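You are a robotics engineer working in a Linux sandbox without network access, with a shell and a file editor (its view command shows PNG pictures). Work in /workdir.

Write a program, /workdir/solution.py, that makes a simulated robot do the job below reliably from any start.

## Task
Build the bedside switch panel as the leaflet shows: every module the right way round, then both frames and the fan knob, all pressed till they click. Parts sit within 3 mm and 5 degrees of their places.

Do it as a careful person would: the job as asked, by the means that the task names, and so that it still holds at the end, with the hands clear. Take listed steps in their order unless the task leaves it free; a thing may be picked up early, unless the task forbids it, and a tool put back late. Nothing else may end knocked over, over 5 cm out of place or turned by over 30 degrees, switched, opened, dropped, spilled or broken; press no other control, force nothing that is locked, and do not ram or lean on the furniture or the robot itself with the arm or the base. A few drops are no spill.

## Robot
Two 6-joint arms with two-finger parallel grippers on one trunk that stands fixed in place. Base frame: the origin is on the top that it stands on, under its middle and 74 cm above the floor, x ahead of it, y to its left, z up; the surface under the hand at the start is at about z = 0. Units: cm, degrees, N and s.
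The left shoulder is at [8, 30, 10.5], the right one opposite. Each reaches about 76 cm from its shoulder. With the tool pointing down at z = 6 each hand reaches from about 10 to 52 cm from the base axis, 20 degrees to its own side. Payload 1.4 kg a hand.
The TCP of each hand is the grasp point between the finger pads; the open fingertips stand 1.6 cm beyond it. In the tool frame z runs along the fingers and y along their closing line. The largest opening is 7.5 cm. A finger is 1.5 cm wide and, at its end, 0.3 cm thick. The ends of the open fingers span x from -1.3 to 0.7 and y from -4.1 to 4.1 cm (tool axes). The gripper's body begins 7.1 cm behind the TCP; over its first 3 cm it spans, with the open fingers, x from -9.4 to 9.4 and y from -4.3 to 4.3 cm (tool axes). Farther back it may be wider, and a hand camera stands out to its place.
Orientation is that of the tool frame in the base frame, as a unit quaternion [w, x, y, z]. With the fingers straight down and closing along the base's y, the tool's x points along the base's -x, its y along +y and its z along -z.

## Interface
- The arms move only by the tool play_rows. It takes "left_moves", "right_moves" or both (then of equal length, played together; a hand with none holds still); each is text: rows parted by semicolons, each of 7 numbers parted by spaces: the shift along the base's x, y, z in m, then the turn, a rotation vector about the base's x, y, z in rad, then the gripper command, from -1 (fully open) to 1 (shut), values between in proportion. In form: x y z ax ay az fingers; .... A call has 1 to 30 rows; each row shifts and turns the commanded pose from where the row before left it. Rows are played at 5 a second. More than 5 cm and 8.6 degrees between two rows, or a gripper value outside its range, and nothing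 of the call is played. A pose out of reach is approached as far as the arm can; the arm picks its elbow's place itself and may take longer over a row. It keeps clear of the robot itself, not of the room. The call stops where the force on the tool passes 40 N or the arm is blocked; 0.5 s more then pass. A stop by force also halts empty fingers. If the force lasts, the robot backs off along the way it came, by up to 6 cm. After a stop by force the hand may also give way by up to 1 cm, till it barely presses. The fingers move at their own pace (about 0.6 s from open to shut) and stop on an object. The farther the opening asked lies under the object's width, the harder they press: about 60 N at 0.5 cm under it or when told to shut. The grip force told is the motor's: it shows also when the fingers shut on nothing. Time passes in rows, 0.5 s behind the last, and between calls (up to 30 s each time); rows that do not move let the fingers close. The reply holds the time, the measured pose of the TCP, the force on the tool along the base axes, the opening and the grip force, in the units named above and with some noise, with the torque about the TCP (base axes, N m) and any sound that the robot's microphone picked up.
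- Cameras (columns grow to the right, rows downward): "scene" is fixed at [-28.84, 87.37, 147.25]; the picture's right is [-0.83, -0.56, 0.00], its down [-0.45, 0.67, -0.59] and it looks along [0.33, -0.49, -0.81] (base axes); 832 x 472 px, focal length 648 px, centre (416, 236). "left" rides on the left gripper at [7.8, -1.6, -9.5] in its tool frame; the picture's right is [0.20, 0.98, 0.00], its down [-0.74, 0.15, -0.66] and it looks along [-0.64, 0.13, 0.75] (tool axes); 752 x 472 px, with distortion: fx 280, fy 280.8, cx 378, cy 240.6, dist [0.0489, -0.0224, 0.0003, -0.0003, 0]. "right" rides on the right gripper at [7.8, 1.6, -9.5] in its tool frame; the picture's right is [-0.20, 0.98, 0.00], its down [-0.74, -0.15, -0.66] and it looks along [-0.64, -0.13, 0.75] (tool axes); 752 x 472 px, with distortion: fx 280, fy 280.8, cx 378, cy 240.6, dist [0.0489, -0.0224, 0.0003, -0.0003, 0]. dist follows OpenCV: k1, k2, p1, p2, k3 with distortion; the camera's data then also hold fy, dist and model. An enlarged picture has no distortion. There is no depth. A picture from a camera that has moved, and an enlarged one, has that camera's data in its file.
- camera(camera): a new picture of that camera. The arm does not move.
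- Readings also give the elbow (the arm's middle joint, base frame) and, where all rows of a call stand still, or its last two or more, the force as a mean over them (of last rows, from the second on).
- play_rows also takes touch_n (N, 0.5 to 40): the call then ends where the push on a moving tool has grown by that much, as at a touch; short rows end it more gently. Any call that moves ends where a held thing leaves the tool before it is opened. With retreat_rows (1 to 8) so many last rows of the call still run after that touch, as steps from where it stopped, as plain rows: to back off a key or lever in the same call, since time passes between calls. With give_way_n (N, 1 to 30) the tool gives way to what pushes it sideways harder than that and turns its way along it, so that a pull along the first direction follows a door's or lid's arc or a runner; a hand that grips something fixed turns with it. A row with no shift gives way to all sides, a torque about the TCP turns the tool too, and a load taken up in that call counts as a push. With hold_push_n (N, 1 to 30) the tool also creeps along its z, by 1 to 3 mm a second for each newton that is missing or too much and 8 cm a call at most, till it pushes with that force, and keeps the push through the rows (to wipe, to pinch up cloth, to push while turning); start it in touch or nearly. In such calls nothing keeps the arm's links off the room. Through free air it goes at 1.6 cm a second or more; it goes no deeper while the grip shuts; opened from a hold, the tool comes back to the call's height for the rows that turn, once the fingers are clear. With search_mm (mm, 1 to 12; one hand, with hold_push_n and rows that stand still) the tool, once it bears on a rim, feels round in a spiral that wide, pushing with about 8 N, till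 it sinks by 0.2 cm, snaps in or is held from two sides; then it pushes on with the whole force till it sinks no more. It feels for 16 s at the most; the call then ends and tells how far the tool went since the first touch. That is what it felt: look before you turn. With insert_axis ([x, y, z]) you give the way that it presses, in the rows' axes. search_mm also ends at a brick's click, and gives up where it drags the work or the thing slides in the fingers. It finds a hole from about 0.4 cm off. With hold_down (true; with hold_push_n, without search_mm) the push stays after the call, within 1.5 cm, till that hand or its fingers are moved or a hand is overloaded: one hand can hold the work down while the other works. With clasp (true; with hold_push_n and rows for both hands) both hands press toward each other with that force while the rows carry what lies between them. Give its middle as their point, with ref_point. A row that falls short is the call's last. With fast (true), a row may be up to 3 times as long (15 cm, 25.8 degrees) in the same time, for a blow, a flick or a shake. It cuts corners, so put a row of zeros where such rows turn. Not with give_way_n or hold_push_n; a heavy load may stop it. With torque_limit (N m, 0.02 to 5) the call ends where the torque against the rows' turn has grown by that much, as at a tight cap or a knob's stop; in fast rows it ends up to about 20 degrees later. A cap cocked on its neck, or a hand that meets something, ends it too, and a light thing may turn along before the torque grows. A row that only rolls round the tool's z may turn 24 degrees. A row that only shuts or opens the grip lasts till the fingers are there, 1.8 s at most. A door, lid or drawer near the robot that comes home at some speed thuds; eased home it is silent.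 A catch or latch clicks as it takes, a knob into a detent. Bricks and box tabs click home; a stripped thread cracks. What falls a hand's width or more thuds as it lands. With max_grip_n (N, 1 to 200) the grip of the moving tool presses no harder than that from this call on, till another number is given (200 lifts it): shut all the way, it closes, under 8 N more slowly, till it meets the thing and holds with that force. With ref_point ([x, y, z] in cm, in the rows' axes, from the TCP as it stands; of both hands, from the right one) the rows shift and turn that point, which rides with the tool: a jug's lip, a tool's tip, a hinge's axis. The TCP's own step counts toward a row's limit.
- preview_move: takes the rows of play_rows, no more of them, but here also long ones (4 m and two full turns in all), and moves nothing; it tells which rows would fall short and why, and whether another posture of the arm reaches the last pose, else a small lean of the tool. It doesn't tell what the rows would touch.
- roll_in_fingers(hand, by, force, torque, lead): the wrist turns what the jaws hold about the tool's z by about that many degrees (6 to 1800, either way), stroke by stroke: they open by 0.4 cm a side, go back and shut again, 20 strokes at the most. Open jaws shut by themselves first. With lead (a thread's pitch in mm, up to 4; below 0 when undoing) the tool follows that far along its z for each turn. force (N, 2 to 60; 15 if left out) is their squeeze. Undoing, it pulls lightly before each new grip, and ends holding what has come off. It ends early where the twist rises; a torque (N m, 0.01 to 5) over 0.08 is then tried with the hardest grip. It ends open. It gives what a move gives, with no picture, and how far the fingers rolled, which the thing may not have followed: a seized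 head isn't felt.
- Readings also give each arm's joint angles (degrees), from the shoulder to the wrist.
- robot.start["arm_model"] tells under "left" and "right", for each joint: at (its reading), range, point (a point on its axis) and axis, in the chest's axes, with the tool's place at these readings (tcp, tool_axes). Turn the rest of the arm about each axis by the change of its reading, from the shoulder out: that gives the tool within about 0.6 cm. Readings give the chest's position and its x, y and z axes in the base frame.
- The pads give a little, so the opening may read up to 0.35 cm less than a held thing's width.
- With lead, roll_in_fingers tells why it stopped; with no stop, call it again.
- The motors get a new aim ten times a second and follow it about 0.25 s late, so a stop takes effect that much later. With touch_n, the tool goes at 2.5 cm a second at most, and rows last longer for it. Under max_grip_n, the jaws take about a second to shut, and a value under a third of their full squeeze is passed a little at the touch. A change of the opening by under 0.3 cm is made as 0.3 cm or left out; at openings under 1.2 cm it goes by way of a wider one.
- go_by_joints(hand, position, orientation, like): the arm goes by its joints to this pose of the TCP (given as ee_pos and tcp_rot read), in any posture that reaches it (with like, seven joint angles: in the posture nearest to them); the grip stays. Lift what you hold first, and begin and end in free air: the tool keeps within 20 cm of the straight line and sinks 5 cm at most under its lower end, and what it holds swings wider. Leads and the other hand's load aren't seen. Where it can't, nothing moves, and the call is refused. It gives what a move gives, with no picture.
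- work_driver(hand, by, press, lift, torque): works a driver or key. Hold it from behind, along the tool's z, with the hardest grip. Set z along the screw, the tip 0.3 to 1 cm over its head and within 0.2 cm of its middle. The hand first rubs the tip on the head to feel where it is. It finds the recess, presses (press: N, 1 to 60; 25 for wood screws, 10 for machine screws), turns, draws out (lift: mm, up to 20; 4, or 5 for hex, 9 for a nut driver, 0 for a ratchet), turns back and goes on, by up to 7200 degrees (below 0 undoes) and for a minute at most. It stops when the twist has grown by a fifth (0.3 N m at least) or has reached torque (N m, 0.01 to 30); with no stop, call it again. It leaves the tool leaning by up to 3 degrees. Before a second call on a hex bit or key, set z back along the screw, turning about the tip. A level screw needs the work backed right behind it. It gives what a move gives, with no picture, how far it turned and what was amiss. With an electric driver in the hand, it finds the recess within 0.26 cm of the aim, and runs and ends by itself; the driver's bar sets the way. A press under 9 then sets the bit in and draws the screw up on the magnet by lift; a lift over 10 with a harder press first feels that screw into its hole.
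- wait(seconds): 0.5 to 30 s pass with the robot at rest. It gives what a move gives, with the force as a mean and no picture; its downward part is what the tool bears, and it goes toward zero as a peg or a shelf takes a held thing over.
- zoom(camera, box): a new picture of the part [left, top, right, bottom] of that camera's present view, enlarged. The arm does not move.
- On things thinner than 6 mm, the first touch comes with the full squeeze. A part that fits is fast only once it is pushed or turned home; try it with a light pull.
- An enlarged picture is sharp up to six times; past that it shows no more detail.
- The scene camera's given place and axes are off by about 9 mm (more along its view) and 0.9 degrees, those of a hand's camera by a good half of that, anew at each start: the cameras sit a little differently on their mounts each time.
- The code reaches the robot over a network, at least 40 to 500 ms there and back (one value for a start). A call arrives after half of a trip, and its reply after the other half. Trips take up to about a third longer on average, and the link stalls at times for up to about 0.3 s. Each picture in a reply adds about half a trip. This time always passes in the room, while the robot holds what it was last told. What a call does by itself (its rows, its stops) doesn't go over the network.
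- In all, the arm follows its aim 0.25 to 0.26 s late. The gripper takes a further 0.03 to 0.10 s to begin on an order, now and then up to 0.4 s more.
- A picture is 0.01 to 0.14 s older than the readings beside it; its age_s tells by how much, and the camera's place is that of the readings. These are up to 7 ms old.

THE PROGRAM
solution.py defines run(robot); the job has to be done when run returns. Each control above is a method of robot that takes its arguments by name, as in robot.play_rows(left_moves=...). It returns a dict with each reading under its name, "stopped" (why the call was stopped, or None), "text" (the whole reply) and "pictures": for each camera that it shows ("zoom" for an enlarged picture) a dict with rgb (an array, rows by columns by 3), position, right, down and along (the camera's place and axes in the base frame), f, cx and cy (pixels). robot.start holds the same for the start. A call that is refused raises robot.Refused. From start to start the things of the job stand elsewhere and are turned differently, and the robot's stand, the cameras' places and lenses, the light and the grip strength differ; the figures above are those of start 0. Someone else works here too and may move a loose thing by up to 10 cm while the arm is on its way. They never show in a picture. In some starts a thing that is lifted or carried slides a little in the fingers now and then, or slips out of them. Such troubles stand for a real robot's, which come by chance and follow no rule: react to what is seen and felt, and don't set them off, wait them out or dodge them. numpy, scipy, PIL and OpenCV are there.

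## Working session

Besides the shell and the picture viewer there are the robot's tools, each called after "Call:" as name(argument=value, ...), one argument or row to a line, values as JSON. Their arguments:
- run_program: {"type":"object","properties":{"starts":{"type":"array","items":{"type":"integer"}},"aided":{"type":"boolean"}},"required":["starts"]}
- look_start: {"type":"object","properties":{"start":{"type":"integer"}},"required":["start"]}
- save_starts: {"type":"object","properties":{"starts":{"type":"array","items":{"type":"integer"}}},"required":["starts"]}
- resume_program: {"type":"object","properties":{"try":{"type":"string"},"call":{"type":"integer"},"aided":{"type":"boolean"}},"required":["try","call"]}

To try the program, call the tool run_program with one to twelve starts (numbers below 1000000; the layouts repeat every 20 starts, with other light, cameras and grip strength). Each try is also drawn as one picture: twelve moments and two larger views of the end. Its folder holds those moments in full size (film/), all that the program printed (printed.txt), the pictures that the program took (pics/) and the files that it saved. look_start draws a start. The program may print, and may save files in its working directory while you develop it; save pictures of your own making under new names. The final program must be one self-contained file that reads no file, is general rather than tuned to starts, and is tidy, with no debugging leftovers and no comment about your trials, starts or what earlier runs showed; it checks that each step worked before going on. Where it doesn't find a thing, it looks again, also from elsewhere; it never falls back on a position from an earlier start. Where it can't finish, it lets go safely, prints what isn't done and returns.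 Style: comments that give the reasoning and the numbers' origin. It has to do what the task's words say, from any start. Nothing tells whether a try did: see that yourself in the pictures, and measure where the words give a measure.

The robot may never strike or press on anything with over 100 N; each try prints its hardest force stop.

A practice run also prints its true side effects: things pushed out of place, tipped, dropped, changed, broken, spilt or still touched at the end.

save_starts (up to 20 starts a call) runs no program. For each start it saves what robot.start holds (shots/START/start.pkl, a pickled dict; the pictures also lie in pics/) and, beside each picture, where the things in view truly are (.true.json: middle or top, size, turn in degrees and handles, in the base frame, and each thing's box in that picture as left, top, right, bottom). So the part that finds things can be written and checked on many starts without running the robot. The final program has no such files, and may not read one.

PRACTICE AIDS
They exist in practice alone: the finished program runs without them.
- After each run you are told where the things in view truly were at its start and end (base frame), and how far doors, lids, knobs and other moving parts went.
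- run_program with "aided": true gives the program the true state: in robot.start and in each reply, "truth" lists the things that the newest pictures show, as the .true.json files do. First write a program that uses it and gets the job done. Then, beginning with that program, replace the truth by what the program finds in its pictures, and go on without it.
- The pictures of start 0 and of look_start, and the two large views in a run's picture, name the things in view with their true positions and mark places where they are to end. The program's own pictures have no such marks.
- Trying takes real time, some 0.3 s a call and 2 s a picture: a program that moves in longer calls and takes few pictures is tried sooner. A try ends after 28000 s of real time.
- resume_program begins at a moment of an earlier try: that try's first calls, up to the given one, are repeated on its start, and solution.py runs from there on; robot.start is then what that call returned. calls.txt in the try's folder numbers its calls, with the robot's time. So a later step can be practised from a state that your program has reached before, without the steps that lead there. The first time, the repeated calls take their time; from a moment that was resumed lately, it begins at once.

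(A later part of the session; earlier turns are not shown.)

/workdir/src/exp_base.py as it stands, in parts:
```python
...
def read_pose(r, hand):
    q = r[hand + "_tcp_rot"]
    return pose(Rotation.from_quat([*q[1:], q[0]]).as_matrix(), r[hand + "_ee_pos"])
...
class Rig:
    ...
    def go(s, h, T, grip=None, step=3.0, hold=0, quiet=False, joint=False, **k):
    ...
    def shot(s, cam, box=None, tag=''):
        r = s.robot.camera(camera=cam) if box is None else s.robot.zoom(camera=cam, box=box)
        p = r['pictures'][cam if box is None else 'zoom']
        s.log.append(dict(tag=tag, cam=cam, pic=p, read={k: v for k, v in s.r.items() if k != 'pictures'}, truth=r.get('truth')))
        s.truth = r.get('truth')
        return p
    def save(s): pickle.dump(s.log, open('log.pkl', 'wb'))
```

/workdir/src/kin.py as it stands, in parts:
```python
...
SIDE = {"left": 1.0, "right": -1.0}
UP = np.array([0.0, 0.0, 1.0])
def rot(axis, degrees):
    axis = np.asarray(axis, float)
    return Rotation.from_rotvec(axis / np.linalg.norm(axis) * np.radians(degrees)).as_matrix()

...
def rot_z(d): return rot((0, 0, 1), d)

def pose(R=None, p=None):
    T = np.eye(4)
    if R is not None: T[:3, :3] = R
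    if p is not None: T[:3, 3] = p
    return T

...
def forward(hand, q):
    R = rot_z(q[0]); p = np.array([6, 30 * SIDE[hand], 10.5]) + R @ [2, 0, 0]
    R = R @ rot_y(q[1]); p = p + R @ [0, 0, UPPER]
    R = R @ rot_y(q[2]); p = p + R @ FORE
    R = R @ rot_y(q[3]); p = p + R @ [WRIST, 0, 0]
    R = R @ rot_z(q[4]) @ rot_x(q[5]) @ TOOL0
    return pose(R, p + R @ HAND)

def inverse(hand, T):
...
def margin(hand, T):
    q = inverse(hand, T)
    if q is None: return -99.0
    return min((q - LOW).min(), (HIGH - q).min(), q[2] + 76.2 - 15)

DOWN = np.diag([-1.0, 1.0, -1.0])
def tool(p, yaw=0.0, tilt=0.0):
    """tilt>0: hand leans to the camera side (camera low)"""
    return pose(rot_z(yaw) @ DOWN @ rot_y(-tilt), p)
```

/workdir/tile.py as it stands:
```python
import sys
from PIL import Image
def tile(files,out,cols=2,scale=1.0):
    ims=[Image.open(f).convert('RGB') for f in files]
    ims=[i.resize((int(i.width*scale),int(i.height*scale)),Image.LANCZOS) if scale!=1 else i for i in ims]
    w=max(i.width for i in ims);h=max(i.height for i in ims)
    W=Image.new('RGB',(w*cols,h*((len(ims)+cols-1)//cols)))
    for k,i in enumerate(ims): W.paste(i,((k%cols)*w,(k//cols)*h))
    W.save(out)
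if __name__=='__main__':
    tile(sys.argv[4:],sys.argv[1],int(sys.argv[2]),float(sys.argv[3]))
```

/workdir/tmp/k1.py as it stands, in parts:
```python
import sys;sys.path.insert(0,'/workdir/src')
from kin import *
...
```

View /workdir/tmp/a.png

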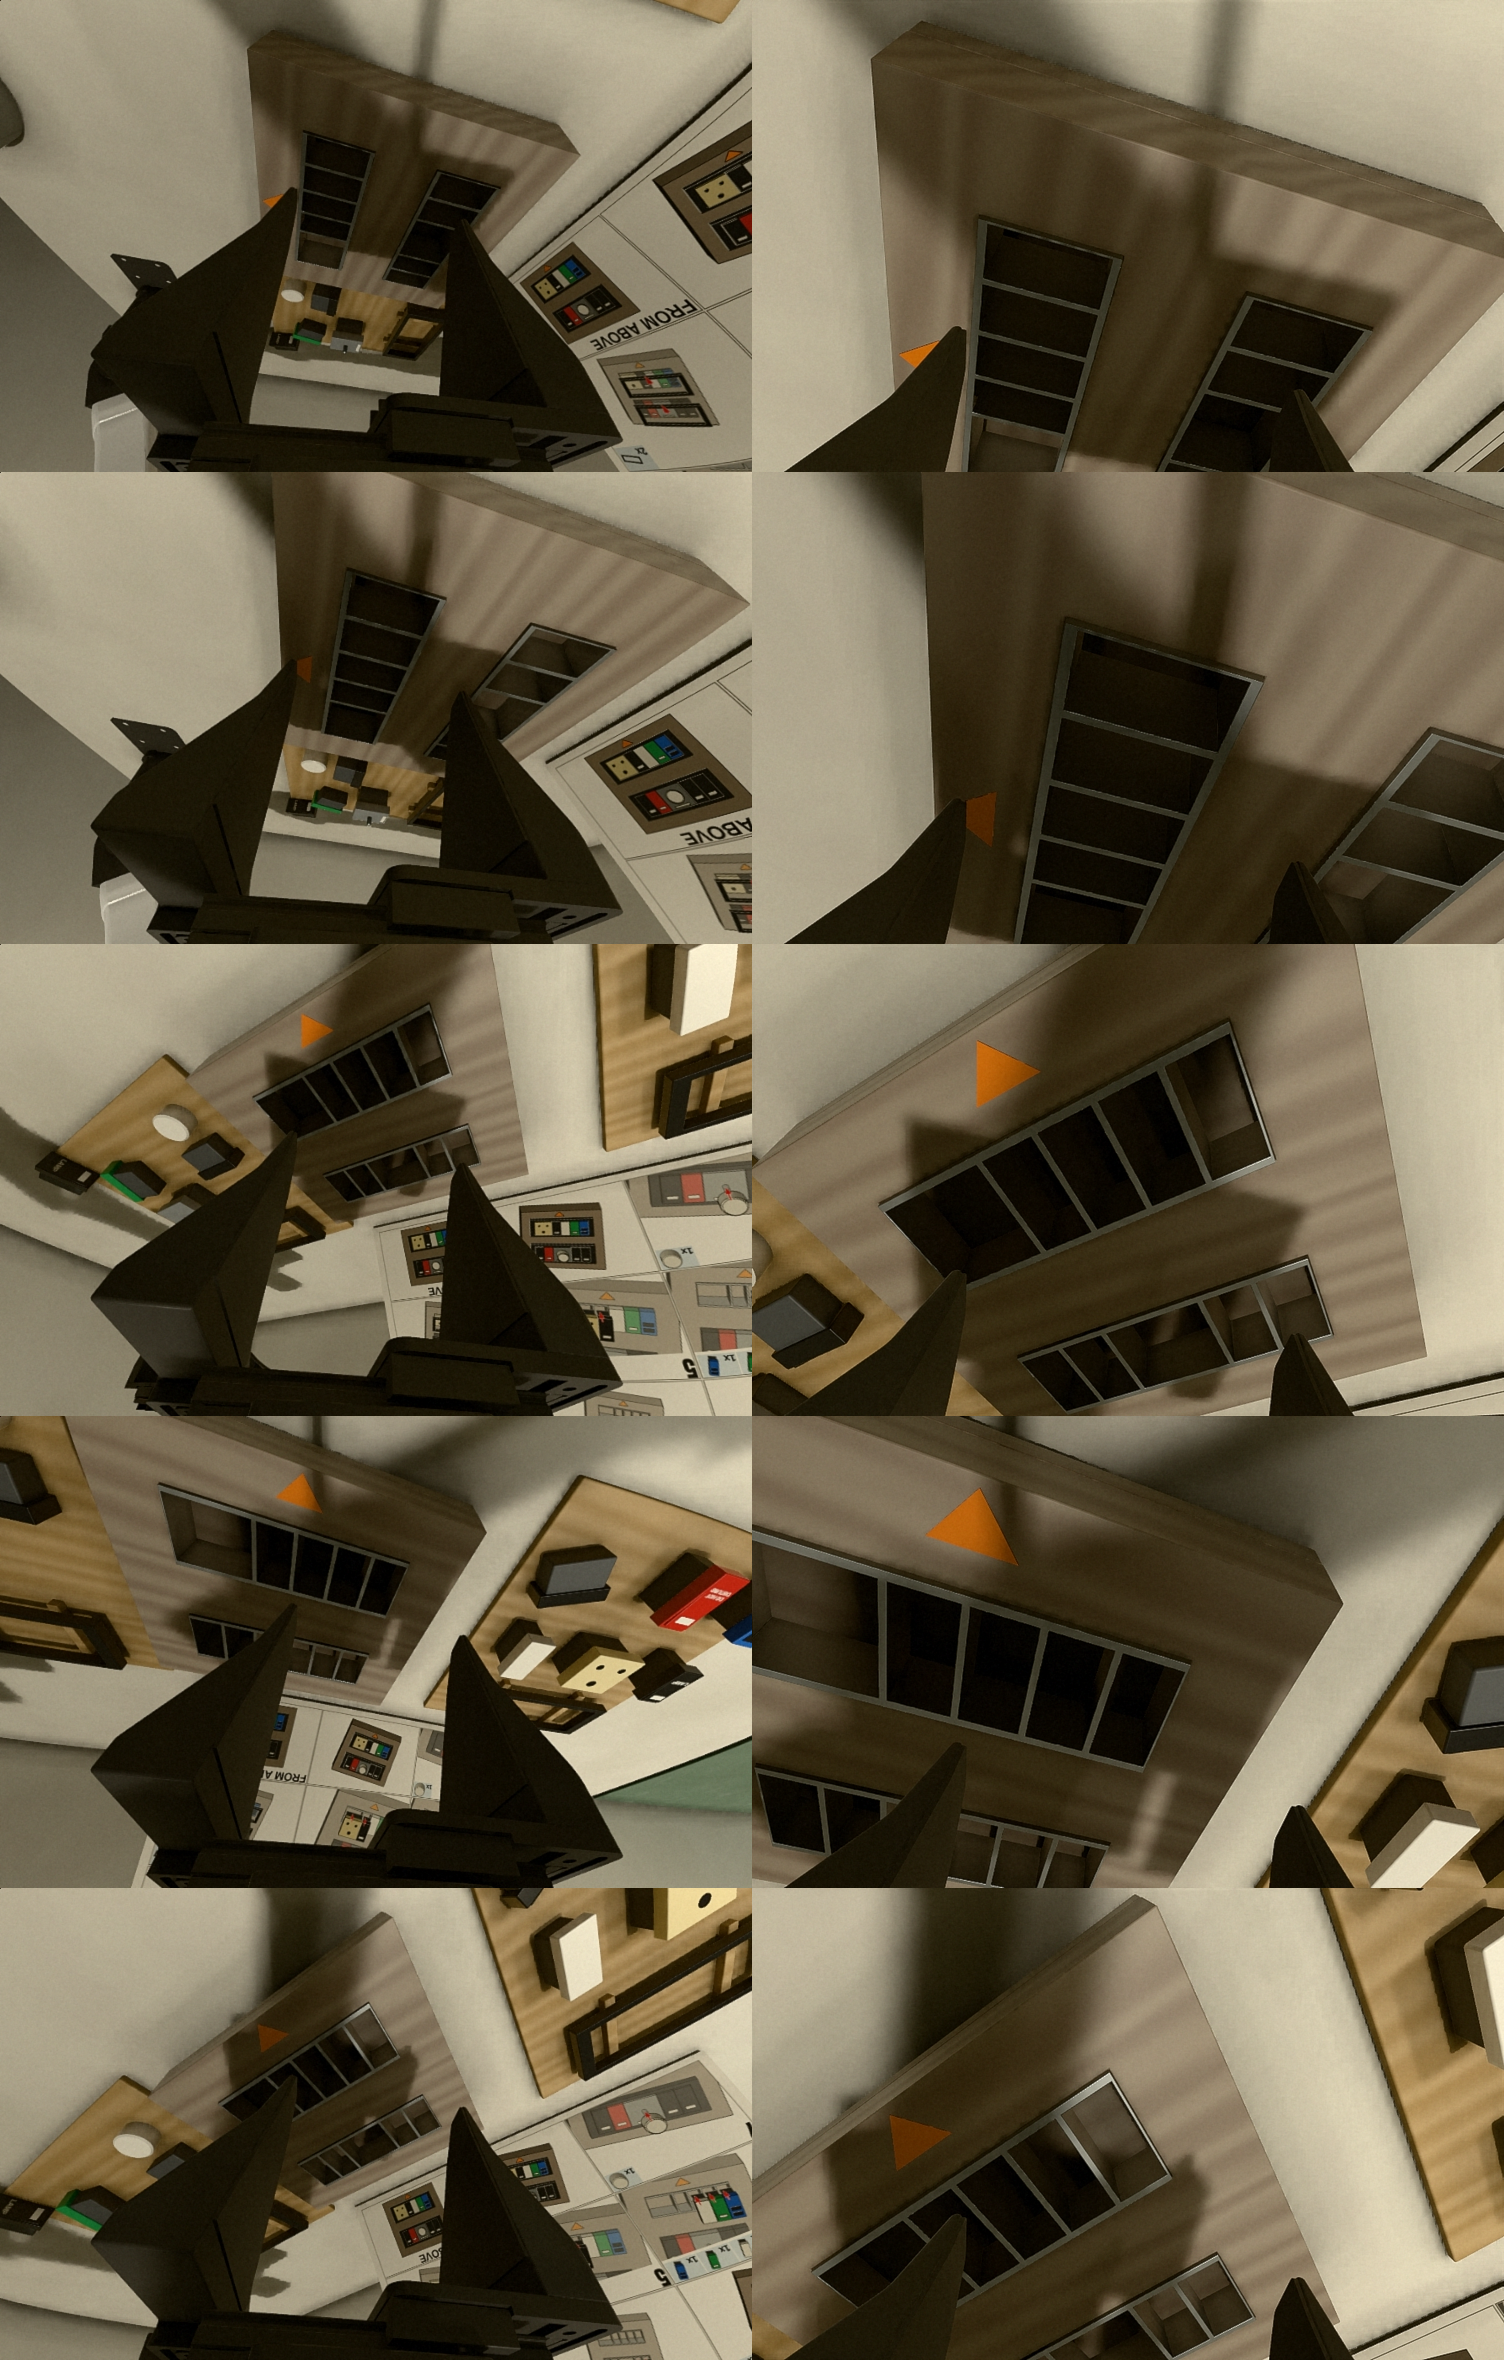

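```bash
cd /workdir; cat > src/e1.py <<'E'
def zoom_at(g, cam, p0, P, half):
    d = np.array(P) - p0['position']
    u = d @ p0['right'] / (d @ p0['along']) * p0['f'] + p0['cx']; v = d @ p0['down'] / (d @ p0['along']) * p0['f'] + p0['cy']
    s = half * p0['f'] / (d @ p0['along']); H, W = p0['rgb'].shape[:2]
    g.shot(cam, [int(np.clip(u - s * 1.5, 0, W-9)), int(np.clip(v - s, 0, H-9)), int(np.clip(u + s * 1.5, 9, W)), int(np.clip(v + s, 9, H))])
def run(robot):
    g = Rig(robot)
    p0 = robot.start['pictures']['scene']
    P = np.array([17, -8, 8.])
    d = P + [0, 0, 4] - p0['position']; az = np.degrees(np.arctan2(d[1], d[0])); el = np.degrees(np.arctan2(-d[2], np.hypot(d[0], d[1]))); print(az, el)
    g.go('right', tool([17, -8, 13], 30, 0), joint=True)
    lean = rot(rot_z(az) @ [0, 1, 0], el)
    for yaw, gr in ((90, -1), (90, 1), (180, -1), (180, 1), (180, 0), (0, -1), (45, 0), (135, 0)):
        T = pose(lean @ rot_z(az + yaw) @ DOWN, P)
        if g.go('right', T, grip=gr, joint=True) is None: continue
        g.go('right', T, hold=3)
        zoom_at(g, 'scene', p0, P + [0, 0, 7], 11)
        if yaw in (90, 180) and gr == -1: zoom_at(g, 'scene', p0, P + [0, 0, 1], 4.5)
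    g.save()
E
cat src/kin.py src/exp_base.py src/e1.py > solution.py
```

```text
(no output)
```

Call:
run_program(
  starts=[16],
)

```text
start 16: the program ran to its end; ended at 35 s after 27 calls; force stops 0; side effects: none; picture: runs/008_start16/film.png
truly, at the start (base frame, cm): switch panel middle [33.9, 4.9, 2.1], turned -94.0 degrees; lamp switch middle [25.6, -28.9, 2.5], turned -98.0 degrees; lamp switch middle [33.9, 35.5, 2.5], turned -90.0 degrees; fan regulator middle [34.0, -26.1, 3.0], turned -112.0 degrees; privacy switch middle [25.9, 28.5, 2.5], turned -90.0 degrees; lamp switch middle [25.9, 21.5, 2.5], turned -90.0 degrees; charger module middle [28.3, 35.9, 1.8], turned 173.0 degrees; service switch middle [27.8, -24.5, 1.8], turned 66.0 degrees; blank module middle [33.9, 21.0, 2.5], turned -90.0 degrees; lamp switch middle [35.4, -16.1, 2.5], turned -98.0 degrees; socket module middle [33.9, 28.2, 2.5], turned -90.0 degrees; cover frame middle [43.4, 28.5, 2.1], turned -90.0 degrees; cover frame middle [43.9, -24.3, 2.1], turned -98.0 degrees; fan knob middle [21.6, -9.1, 0.9], turned 64.0 degrees; parts board middle [34.9, 28.5, 0.8], turned -90.0 degrees; parts board middle [35.5, -23.2, 0.8], turned -98.0 degrees
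truly, at the end (base frame, cm): switch panel middle [33.9, 4.9, 2.1], turned -94.0 degrees; lamp switch middle [25.6, -28.9, 2.5], turned -98.0 degrees; lamp switch middle [33.9, 35.5, 2.5], turned -90.0 degrees; fan regulator middle [34.0, -26.1, 3.0], turned -112.0 degrees; privacy switch middle [25.9, 28.5, 2.5], turned -90.0 degrees; lamp switch middle [25.9, 21.5, 2.5], turned -90.0 degrees; charger module middle [28.3, 35.9, 1.8], turned 173.0 degrees; service switch middle [27.8, -24.5, 1.8], turned 66.0 degrees; blank module middle [33.9, 21.0, 2.5], turned -90.0 degrees; lamp switch middle [35.4, -16.1, 2.5], turned -98.0 degrees; socket module middle [33.9, 28.2, 2.5], turned -90.0 degrees; cover frame middle [43.4, 28.5, 2.1], turned -90.0 degrees; cover frame middle [43.9, -24.3, 2.1], turned -98.0 degrees; fan knob middle [21.6, -9.1, 0.9], turned 64.0 degrees; parts board middle [34.9, 28.5, 0.8], turned -90.0 degrees; parts board middle [35.5, -23.2, 0.8], turned -98.0 degrees
-60.68424662638655 18.901306376844325
right t 2.6 m11 [ 0.07 -0.29 -0.13 -0.12  0.44 -0.34] [1.4, 2.6, 1.6] 7.49 None []
right t 3.9 m31 [ 0.06 -0.09 -0.11 -0.55  0.31 -0.22] [0.5, 1.2, 0.4] 7.49 None []
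right t 5.4 m31 [ 0.06 -0.1  -0.11 -0.67  0.28 -0.25] [0.2, 0.5, 0.1] 7.49 None ['left_mean force: [-0.17, -0.14, -0.03]', 'right_mean force: [0.48, 0.65, 0.05]']
right t 7.2 m31 [ 0.03 -0.19 -0.12 -0.15  0.16 -0.17] [-0.4, -0.6, -0.2] 0.0 None ['left_mean force: [0.16, 0.01, -0.06]', 'right_mean force: [0.38, 0.35, 0.06]']
right t 8.7 m31 [ 0.03 -0.19 -0.11 -0.15  0.16 -0.17] [-0.6, 0.3, 0.4] 0.0 None ['left_mean force: [0.13, -0.16, 0.25]', 'right_mean force: [-0.22, 0.13, 0.19]']
right t 12.0 m31 [ 0.12  0.04  0.03  0.    0.09 -0.39] [0.5, 0.4, 0.0] 7.49 None []
right t 13.5 m31 [ 0.12  0.04  0.02  0.    0.09 -0.39] [-0.1, 0.3, 0.4] 7.49 None ['left_mean force: [0.26, -0.41, -0.18]', 'right_mean force: [0.5, 0.46, 0.21]']
right t 15.3 m31 [ 0.12  0.01  0.02  0.09  0.02 -0.35] [-0.2, 0.4, 0.2] 0.0 None ['left_mean force: [0.09, -0.02, 0.2]', 'right_mean force: [0.48, 0.23, 0.26]']
right t 16.7 m31 [ 0.12  0.01  0.02  0.09  0.02 -0.35] [0.4, 0.4, 0.0] 0.0 None ['left_mean force: [-0.06, 0.13, 0.03]', 'right_mean force: [0.36, 0.23, 0.22]']
right t 18.1 m31 [ 0.13  0.02  0.01  0.13 -0.03 -0.  ] [0.1, 0.6, 0.8] 3.8 None ['left_mean force: [0.22, -0.04, 0.13]', 'right_mean force: [-0.07, 0.03, -0.12]']
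right t 19.6 m31 [0.13 0.01 0.01 0.03 0.03 0.01] [0.4, 0.0, 0.6] 3.8 None ['left_mean force: [0.05, -0.16, 0.0]', 'right_mean force: [0.09, 0.31, 0.06]']
right t 25.1 m16 [0.03 0.02 0.02 0.09 0.1  0.18] [-0.9, -1.0, -0.5] 7.49 None []
right t 26.6 m16 [0.03 0.02 0.02 0.11 0.09 0.28] [0.0, 1.1, 0.6] 7.49 None ['left_mean force: [0.06, 0.01, -0.19]', 'right_mean force: [0.19, 0.06, -0.23]']
right t 28.8 m31 [-0.09  0.01  0.04  0.12  0.11 -0.27] [1.4, 1.1, 0.9] 3.7 None []
right t 30.3 m31 [-0.06  0.01  0.03  0.12  0.11 -0.27] [0.4, -0.5, 0.4] 3.7 None ['left_mean force: [0.01, -0.16, -0.24]', 'right_mean force: [0.08, 0.02, 0.3]']
right t 33.6 m31 [-0.17 -0.12 -0.02 -0.16  0.3  -0.33] [0.7, 0.2, -0.8] 3.7 None []
right t 35.1 m31 [-0.18 -0.11 -0.04 -0.18  0.32 -0.49] [-0.2, -0.2, 0.1] 3.7 None ['left_mean force: [0.07, -0.2, 0.08]', 'right_mean force: [-0.05, -0.16, -0.12]']
```

```bash
cd /workdir; d=$(ls -d runs/*|tail -1); f=($(ls $d/pics/0*.png | tail -n +4)); python3 tile.py tmp/a.png 2 1 ${f[@]:0:10}
```

```text
(no output)
```

```bash
cd /workdir; cat > tmp/g.py <<'E'
import sys;sys.path.insert(0,'/workdir/src')
exec(open('/workdir/src/kin.py').read()+open('/workdir/src/exp_base.py').read())
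import cv2
L=pickle.load(open('/workdir/runs/008_start16/log.pkl','rb'))
out=[]
for i in (0,2,3,5):
    e=L[i];p=e['pic'];T=read_pose(e['read'],'right')
    im=(255*(p['rgb']/255.)**0.55).astype('u1')
    # resample on the tool's plane
    a=np.linspace(-12,12,720);z=np.linspace(-18,3,630)
    A,Z=np.meshgrid(a,z)
    P=np.stack([A,0*A,Z],-1) if i<3 else np.stack([0*A,A,Z],-1)
    P=P@T[:3,:3].T+T[:3,3]-p['position']
    u=P@p['right']/(P@p['along'])*p['f']+p['cx'];v=P@p['down']/(P@p['along'])*p['f']+p['cy']
    w=cv2.remap(im,u.astype('f4'),v.astype('f4'),cv2.INTER_CUBIC)
    for k in range(-12,13,2):
        x=int((k+12)*30);cv2.line(w,(x,0),(x,629),(0,255,255) if k else (255,0,0),1);cv2.putText(w,str(k),(x+2,12),0,0.45,(255,255,0))
    for k in range(-18,4,2):
        y=int((k+18)*30);cv2.line(w,(0,y),(719,y),(0,255,255) if k else (255,0,0),1);cv2.putText(w,str(k),(2,y-2),0,0.45,(255,255,0))
    out.append(cv2.addWeighted(w,0.4,cv2.remap(im,u.astype('f4'),v.astype('f4'),cv2.INTER_CUBIC),0.6,0))
cv2.imwrite('/workdir/tmp/a.png',np.vstack([np.hstack(out[:2]),np.hstack(out[2:])])[...,::-1])
E
python3 tmp/g.py
```

```text
(no output)
```

View /workdir/tmp/a.png

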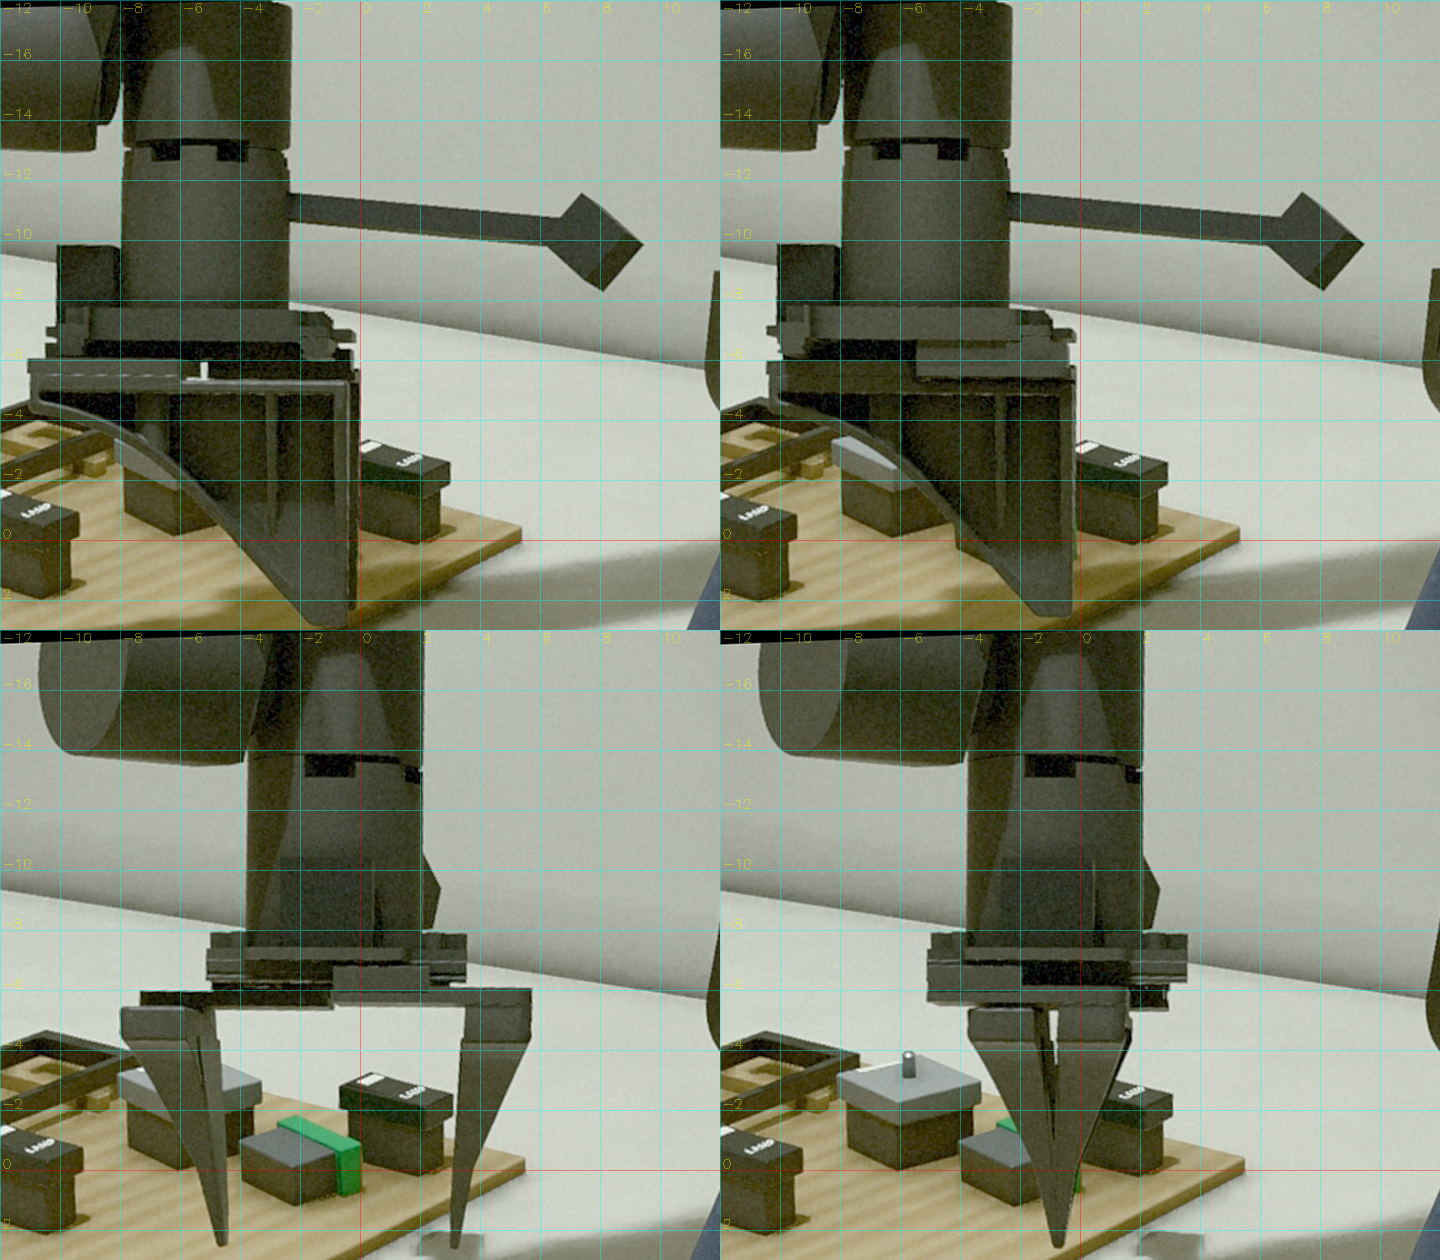

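```bash
cd /workdir
cat > tmp/g.py <<'E'
import json,cv2,numpy as np
d='/workdir/runs/004_start4/pics/'
im=cv2.imread(d+'011_zoom.png');c=json.load(open(d+'011_zoom.json'))
src=np.float32([[293,17],[642,109],[556,421],[195,319]])
g=cv2.cvtColor(im,cv2.COLOR_BGR2GRAY)
src=cv2.cornerSubPix(g,src.copy(),(4,4),(-1,-1),(3,50,0.01));print(src)
P=np.float32([[-10,9.5,0],[10,9.5,0],[10,-9.5,0],[-10,-9.5,0]])
K=np.array([[c['f'],0,c['cx']-.5],[0,c['f'],c['cy']-.5],[0,0,1]])
ok,r,t=cv2.solvePnP(P,src,K,None,flags=cv2.SOLVEPNP_IPPE);print(r,t,cv2.projectPoints(P,r,t,K,None)[0][:,0]-src)
u=np.arange(-11,11,1/70);v=np.arange(10.5,-10.5,-1/70);U,V=np.meshgrid(u,v)
Q=cv2.projectPoints(np.stack([U,V,0*U+0.2],-1).reshape(-1,3),r,t,K,None)[0].reshape(*U.shape,2).astype('f4')
w=cv2.remap(im,Q[...,0],Q[...,1],cv2.INTER_CUBIC);w0=w.copy()
for k in range(-10,11):
    x=int((k+11)*70);cv2.line(w,(x,0),(x,2000),(0,255,255),1);cv2.putText(w,str(k),(x+2,12),0,0.5,(0,0,255))
    y=int((10.5-k)*70);cv2.line(w,(0,y),(2000,y),(0,255,255),1);cv2.putText(w,str(k),(2,y-2),0,0.5,(0,0,255))
cv2.imwrite('/workdir/tmp/a.png',cv2.addWeighted(w,.4,w0,.6,0))
E
python3 tmp/g.py
```

```text
[[293.744     15.973206]
 [641.69196  109.428986]
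 [556.       421.      ]
 [194.43442  317.5027  ]]
[[ 2.68801771]
 [ 0.40480691]
 [-0.10808888]] [[ 11.33543778]
 [  2.75550001]
 [138.94048013]] [[ 0.87353516  0.30103302]
 [-0.9159546  -0.29315186]
 [ 0.93811035  0.32107544]
 [-0.89294434 -0.3288269 ]]
```

View /workdir/tmp/a.png

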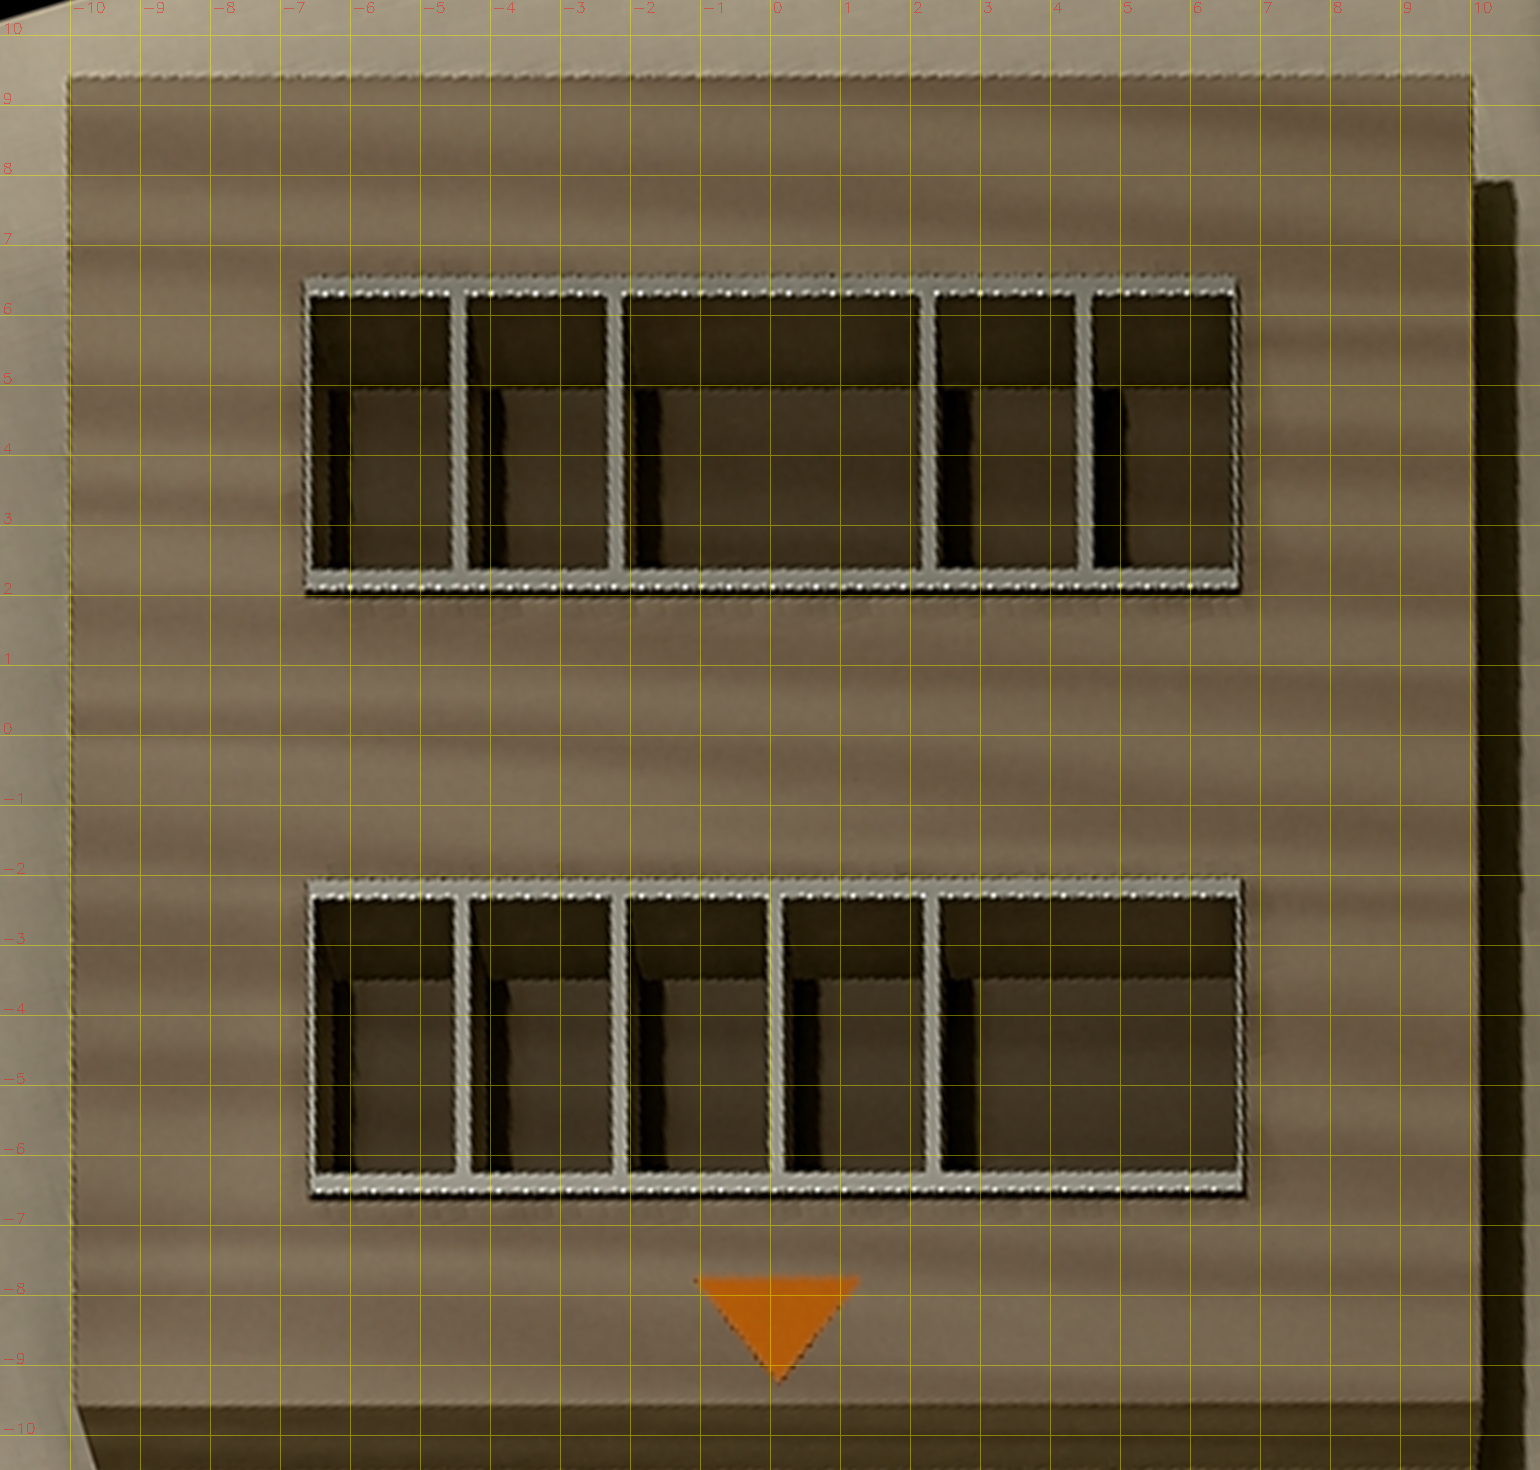

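```bash
cd /workdir; cat > src/vis0.py <<'E'
import cv2
def apply(T, P): return P @ T[:3, :3].T + T[:3, 3]
def twist(x): return pose(Rotation.from_rotvec(x[3:]).as_matrix(), x[:3])
def untwist(T): return np.r_[T[:3, 3], Rotation.from_matrix(T[:3, :3]).as_rotvec()]
class View:
    def __init__(s, pic):
        s.rgb = pic['rgb']; s.h, s.w = s.rgb.shape[:2]
        R = np.stack([pic['right'], pic['down'], pic['along']], 1)
        s.T = pose(Rotation.from_matrix(R).as_matrix(), pic['position'])
        s.f = np.array([pic['f'], pic.get('fy', pic['f'])]); s.c = np.array([pic['cx'], pic['cy']]) - 0.5
        s.dist = np.array(pic.get('dist', np.zeros(5)))
        s.img = np.log(s.rgb.astype(np.float32) + 12)
    def project(s, P):
        xy = P[..., :2] / np.maximum(P[..., 2:], 0.1)
        r2 = np.minimum((xy**2).sum(-1, keepdims=True), 3.0)
        return xy * (1 + s.dist[0] * r2 + s.dist[1] * r2**2) * s.f + s.c
    def sample(s, uv, img=None):
        uv = uv.astype(np.float32)
        sh = uv.shape[:-1]
        uv = uv.reshape(sh[0], -1, 2)
        return cv2.remap(s.img if img is None else img, uv[..., 0], uv[..., 1], cv2.INTER_LINEAR, borderMode=cv2.BORDER_REPLICATE).reshape(*sh, -1)
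def box_edges(lo, hi):
    E = []; B = np.array([lo, hi], float); I = np.eye(3)
    for k in range(3):
        i, j = (k + 1) % 3, (k + 2) % 3
        for a in (0, 1):
            for b in (0, 1):
                p = B[0, k] * I[k] + B[a, i] * I[i] + B[b, j] * I[j]
                E.append([p, p + (B[1, k] - B[0, k]) * I[k], (2 * a - 1) * I[i], (2 * b - 1) * I[j]])
    return E
def loop_edges(P):
    P = np.array(P, float)
    return [[P[i], P[(i + 1) % len(P)], UP, UP] for i in range(len(P))]
def rect(x0, y0, x1, y1, z): return loop_edges([(x0, y0, z), (x1, y0, z), (x1, y1, z), (x0, y1, z)])
def blocked(P, eye, lo, hi):
    d = eye - P; d = np.where(abs(d) < 1e-9, 1e-9, d)
    a, b = (np.array(lo) + 0.02 - P) / d, (np.array(hi) - 0.02 - P) / d
    t0, t1 = np.minimum(a, b).max(-1), np.maximum(a, b).min(-1)
    return (t1 > np.maximum(t0, 0)) & (t0 < 1)
def samples(E, spacing, counts=None):
    E = np.array(E); L = np.linalg.norm(E[:, 1] - E[:, 0], axis=1)
    n = np.maximum(1, np.round(L / spacing)).astype(int) if counts is None else counts
    i = np.repeat(np.arange(len(E)), n); t = np.concatenate([(np.arange(k) + 0.5) / k for k in n])
    D = (E[i, 1] - E[i, 0])
    return E[i, 0] + t[:, None] * D, D / L[i, None], E[i, 2], E[i, 3], n, i
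def match(view, T, P, D, reach, span=3):
    uv = view.project(apply(T, P)); t = view.project(apply(T, P + 0.02 * D)) - uv
    t /= np.linalg.norm(t, axis=1, keepdims=True) + 1e-9; n = np.stack([-t[:, 1], t[:, 0]], 1)
    k = np.arange(-reach - 1, reach + 1.01, 0.5); a = np.linspace(-span, span, 5)
    prof = view.sample(uv[:, None, None] + k[None, :, None, None] * n[:, None, None] + a[None, None, :, None] * t[:, None, None]).mean(2)
    g = np.linalg.norm(prof[:, 4:] - prof[:, :-4], axis=-1); k = k[2:-2]
    peak = (g[:, 1:-1] >= g[:, :-2]) & (g[:, 1:-1] > g[:, 2:])
    den = g[:, :-2] - 2 * g[:, 1:-1] + g[:, 2:]
    off = k[1:-1] + 0.25 * (g[:, :-2] - g[:, 2:]) / np.minimum(den, -1e-6) * peak
    return uv, n, off, g[:, 1:-1] * peak
def draw(view, T, P, ok=None, im=None, col=(0, 255, 0), z=1):
    im = cv2.resize((255 * (view.rgb / 255.)**0.7).astype('u1'), None, fx=z, fy=z, interpolation=cv2.INTER_CUBIC) if im is None else im
    for i, p in enumerate((view.project(apply(T, P)) + .5) * z):
        if np.abs(p).max() < 5000: cv2.circle(im, (int(p[0]), int(p[1])), 1, col if ok is None or ok[i] else (255, 0, 0), -1)
    return im
E
cat > src/e1.py <<'E'
def run(robot):
    g = Rig(robot)
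    rs = np.random.RandomState(1)
    T0 = [t for t in robot.start['truth'] if t['name'] == 'switch panel'][0]
    c = np.array(T0['centre'])
    for h in SIDE:
        s = SIDE[h]; n = 0
        g.go(h, tool([28, 20 * s, 14], -30 * s, 5), joint=True, quiet=True)
        while n < 14:
            T = tool(c + [rs.uniform(-8, 8), rs.uniform(-8, 8), rs.uniform(8, 13)], -s * 50 + rs.uniform(-110, 110), rs.uniform(-25, 35))
            if margin(h, T) < 4: continue
            a, b = inverse(h, g.cmd[h]), inverse(h, T)
            if min(forward(h, a + (b - a) * k)[2, 3] for k in np.linspace(0, 1, 9)) < 9.5: continue
            g.go(h, T, joint=True, quiet=True); g.r = robot.wait(seconds=0.5); g.shot(h, tag='panel'); n += 1
        g.go(h, tool([28, 20 * s, 14], -30 * s, 5), joint=True, quiet=True)
        g.go(h, tool([25, 35 * s, 14], 0, 5), joint=True, quiet=True)
    g.save()
E
cat src/kin.py src/exp_base.py src/e1.py > solution.py
```

```text
(no output)
```

Call:
run_program(
  starts=[4,11,3],
  aided=true,
)

```text
start 4: the program ran to its end; ended at 115 s after 90 calls; force stops 0; side effects: none; picture: runs/009_start4/film.png
truly, at the start (base frame, cm): switch panel middle [33.8, -2.2, 2.1], turned -94.0 degrees; lamp switch middle [33.7, 31.7, 2.5], turned -89.0 degrees; fan regulator middle [33.9, -27.5, 3.0], turned -90.0 degrees; privacy switch middle [25.8, 24.6, 2.5], turned -89.0 degrees; lamp switch middle [27.1, 16.7, 1.8], turned -156.0 degrees; charger module middle [25.7, 31.6, 2.5], turned -89.0 degrees; service switch middle [28.3, -29.7, 1.8], turned 71.0 degrees; blank module middle [33.9, 17.2, 2.5], turned -89.0 degrees; lamp switch middle [29.9, -18.9, 1.8], turned 178.0 degrees; socket module middle [33.8, 24.4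, 2.5], turned -89.0 degrees; cover frame middle [43.3, 24.8, 2.1], turned -89.0 degrees; cover frame middle [43.4, -25.5, 2.1], turned -90.0 degrees; fan knob middle [25.9, -18.5, 1.7], turned -90.0 degrees; parts board middle [34.8, 24.7, 0.8], turned -89.0 degrees; parts board middle [34.9, -25.5, 0.8], turned -90.0 degrees; leaflet middle [60.9, 7.6, 13.3], turned -95.0 degrees
truly, at the end (base frame, cm): switch panel middle [33.8, -2.2, 2.1], turned -94.0 degrees; lamp switch middle [24.2, -36.1, 1.8], turned -80.0 degrees; lamp switch middle [33.7, 31.7, 2.5], turned -89.0 degrees; fan regulator middle [33.9, -27.5, 3.0], turned -90.0 degrees; privacy switch middle [25.8, 24.6, 2.5], turned -89.0 degrees; lamp switch middle [27.1, 16.7, 1.8], turned -156.0 degrees; charger module middle [25.7, 31.6, 2.5], turned -89.0 degrees; service switch middle [28.3, -29.7, 1.8], turned 71.0 degrees; blank module middle [33.9, 17.2, 2.5], turned -89.0 degrees; lamp switch middle [29.9, -18.9, 1.8], turned 178.0 degrees; socket module middle [33.8, 24.4, 2.5], turned -89.0 degrees; cover frame middle [43.3, 24.8, 2.1], turned -89.0 degrees; cover frame middle [43.4, -25.5, 2.1], turned -90.0 degrees; fan knob middle [25.9, -18.5, 1.7], turned -90.0 degrees; parts board middle [34.9, -25.5, 0.8], turned -90.0 degrees; parts board middle [34.8, 24.7, 0.8], turned -89.0 degrees

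start 11: the program ran to its end; ended at 136 s after 90 calls; force stops 0; side effects: none; picture: runs/009_start11/film.png
truly, at the start (base frame, cm): switch panel middle [32.3, -6.4, 2.1], turned -91.0 degrees; lamp switch middle [19.0, -38.2, 1.8], turned 176.0 degrees; fan regulator middle [29.1, -33.8, 3.0], turned 71.0 degrees; privacy switch middle [20.8, 18.2, 2.5], turned -94.0 degrees; lamp switch middle [20.2, 11.2, 2.5], turned -94.0 degrees; charger module middle [20.0, 22.8, 1.8], turned -68.0 degrees; service switch middle [23.9, -33.0, 1.8], turned 5.0 degrees; blank module middle [28.2, 10.1, 2.5], turned -94.0 degrees; lamp switch middle [28.9, -23.5, 2.5], turned -90.0 degrees; socket module middle [29.6, 17.1, 2.5], turned -4.0 degrees; cover frame middle [38.2, 16.9, 2.1], turned -94.0 degrees; cover frame middle [38.4, -30.5, 2.1], turned -90.0 degrees; fan knob middle [17.8, -21.4, 1.7], turned 139.0 degrees; parts board middle [29.9, -30.5, 0.8], turned -90.0 degrees; parts board middle [29.7, 17.5, 0.8], turned -94.0 degrees; leaflet middle [58.1, -12.0, 13.3], turned -90.0 degrees
truly, at the end (base frame, cm): switch panel middle [36.1, -8.4, 2.1], turned -90.0 degrees; lamp switch middle [19.0, -38.2, 1.8], turned 176.0 degrees; lamp switch middle [26.7, 23.7, 1.8], turned 11.0 degrees; fan regulator middle [29.1, -33.8, 3.0], turned 71.0 degrees; privacy switch middle [20.8, 18.2, 2.5], turned -94.0 degrees; lamp switch middle [20.2, 11.2, 2.5], turned -94.0 degrees; charger module middle [20.0, 22.8, 1.8], turned -68.0 degrees; service switch middle [23.9, -33.0, 1.8], turned 5.0 degrees; blank module middle [28.2, 10.1, 2.5], turned -94.0 degrees; lamp switch middle [28.9, -23.5, 2.5], turned -90.0 degrees; socket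 module middle [29.6, 17.1, 2.5], turned -4.0 degrees; cover frame middle [38.2, 16.9, 2.1], turned -94.0 degrees; cover frame middle [38.4, -30.5, 2.1], turned -90.0 degrees; fan knob middle [17.8, -21.4, 1.7], turned 139.0 degrees; parts board middle [29.9, -30.5, 0.8], turned -90.0 degrees; parts board middle [29.7, 17.5, 0.8], turned -94.0 degrees

start 3: the program ran to its end; ended at 128 s after 90 calls; force stops 0; side effects: none; picture: runs/009_start3/film.png
truly, at the start (base frame, cm): switch panel middle [26.0, -6.8, 2.1], turned 179.0 degrees; lamp switch middle [23.5, -38.0, 1.8], turned 107.0 degrees; lamp switch middle [34.9, 25.2, 2.5], turned -90.0 degrees; fan regulator middle [33.9, -32.5, 3.0], turned -90.0 degrees; privacy switch middle [24.6, 20.6, 1.8], turned -41.0 degrees; lamp switch middle [21.9, 11.7, 1.6], turned -171.0 degrees; charger module middle [25.1, 26.5, 1.8], turned -72.0 degrees; service switch middle [25.9, -32.8, 1.8], turned -19.0 degrees; blank module middle [34.9, 10.7, 2.5], turned -90.0 degrees; lamp switch middle [31.2, -23.4, 1.8], turned -171.0 degrees; socket module middle [32.9, 19.6, 2.5], turned -101.0 degrees; cover frame middle [44.4, 18.2, 2.1], turned -90.0 degrees; cover frame middle [43.4, -30.5, 2.1], turned -90.0 degrees; fan knob middle [21.2, -20.1, 1.4], turned -153.0 degrees; parts board middle [34.9, -30.5, 0.8], turned -90.0 degrees; parts board middle [35.9, 18.2, 0.8], turned -90.0 degrees
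truly, at the end (base frame, cm): switch panel middle [26.0, -6.8, 2.1], turned 179.0 degrees; lamp switch middle [23.5, -38.0, 1.8], turned 107.0 degrees; lamp switch middle [34.9, 25.2, 2.5], turned -90.0 degrees; fan regulator middle [33.9, -32.5, 3.0], turned -90.0 degrees; privacy switch middle [24.6, 20.6, 1.8], turned -41.0 degrees; lamp switch middle [21.9, 11.7, 1.6], turned -171.0 degrees; charger module middle [25.1, 26.5, 1.8], turned -72.0 degrees; service switch middle [25.9, -32.8, 1.8], turned -19.0 degrees; blank module middle [34.9, 10.7, 2.5], turned -90.0 degrees; lamp switch middle [31.2, -23.4, 1.8], turned -171.0 degrees; socket module middle [32.9, 19.6, 2.5], turned -101.0 degrees; cover frame middle [44.4, 18.2, 2.1], turned -90.0 degrees; cover frame middle [43.4, -30.5, 2.1], turned -90.0 degrees; fan knob middle [12.1, -24.2, 0.9], turned -157.0 degrees; parts board middle [34.9, -30.5, 0.8], turned -90.0 degrees; parts board middle [35.9, 18.2, 0.8], turned -90.0 degrees
```

```bash
cd /workdir; ls runs
```

```text
002_start1
003_start4
004_start4
005_start4
006_start4
007_start16
008_start16
009_start11
009_start3
009_start4
```

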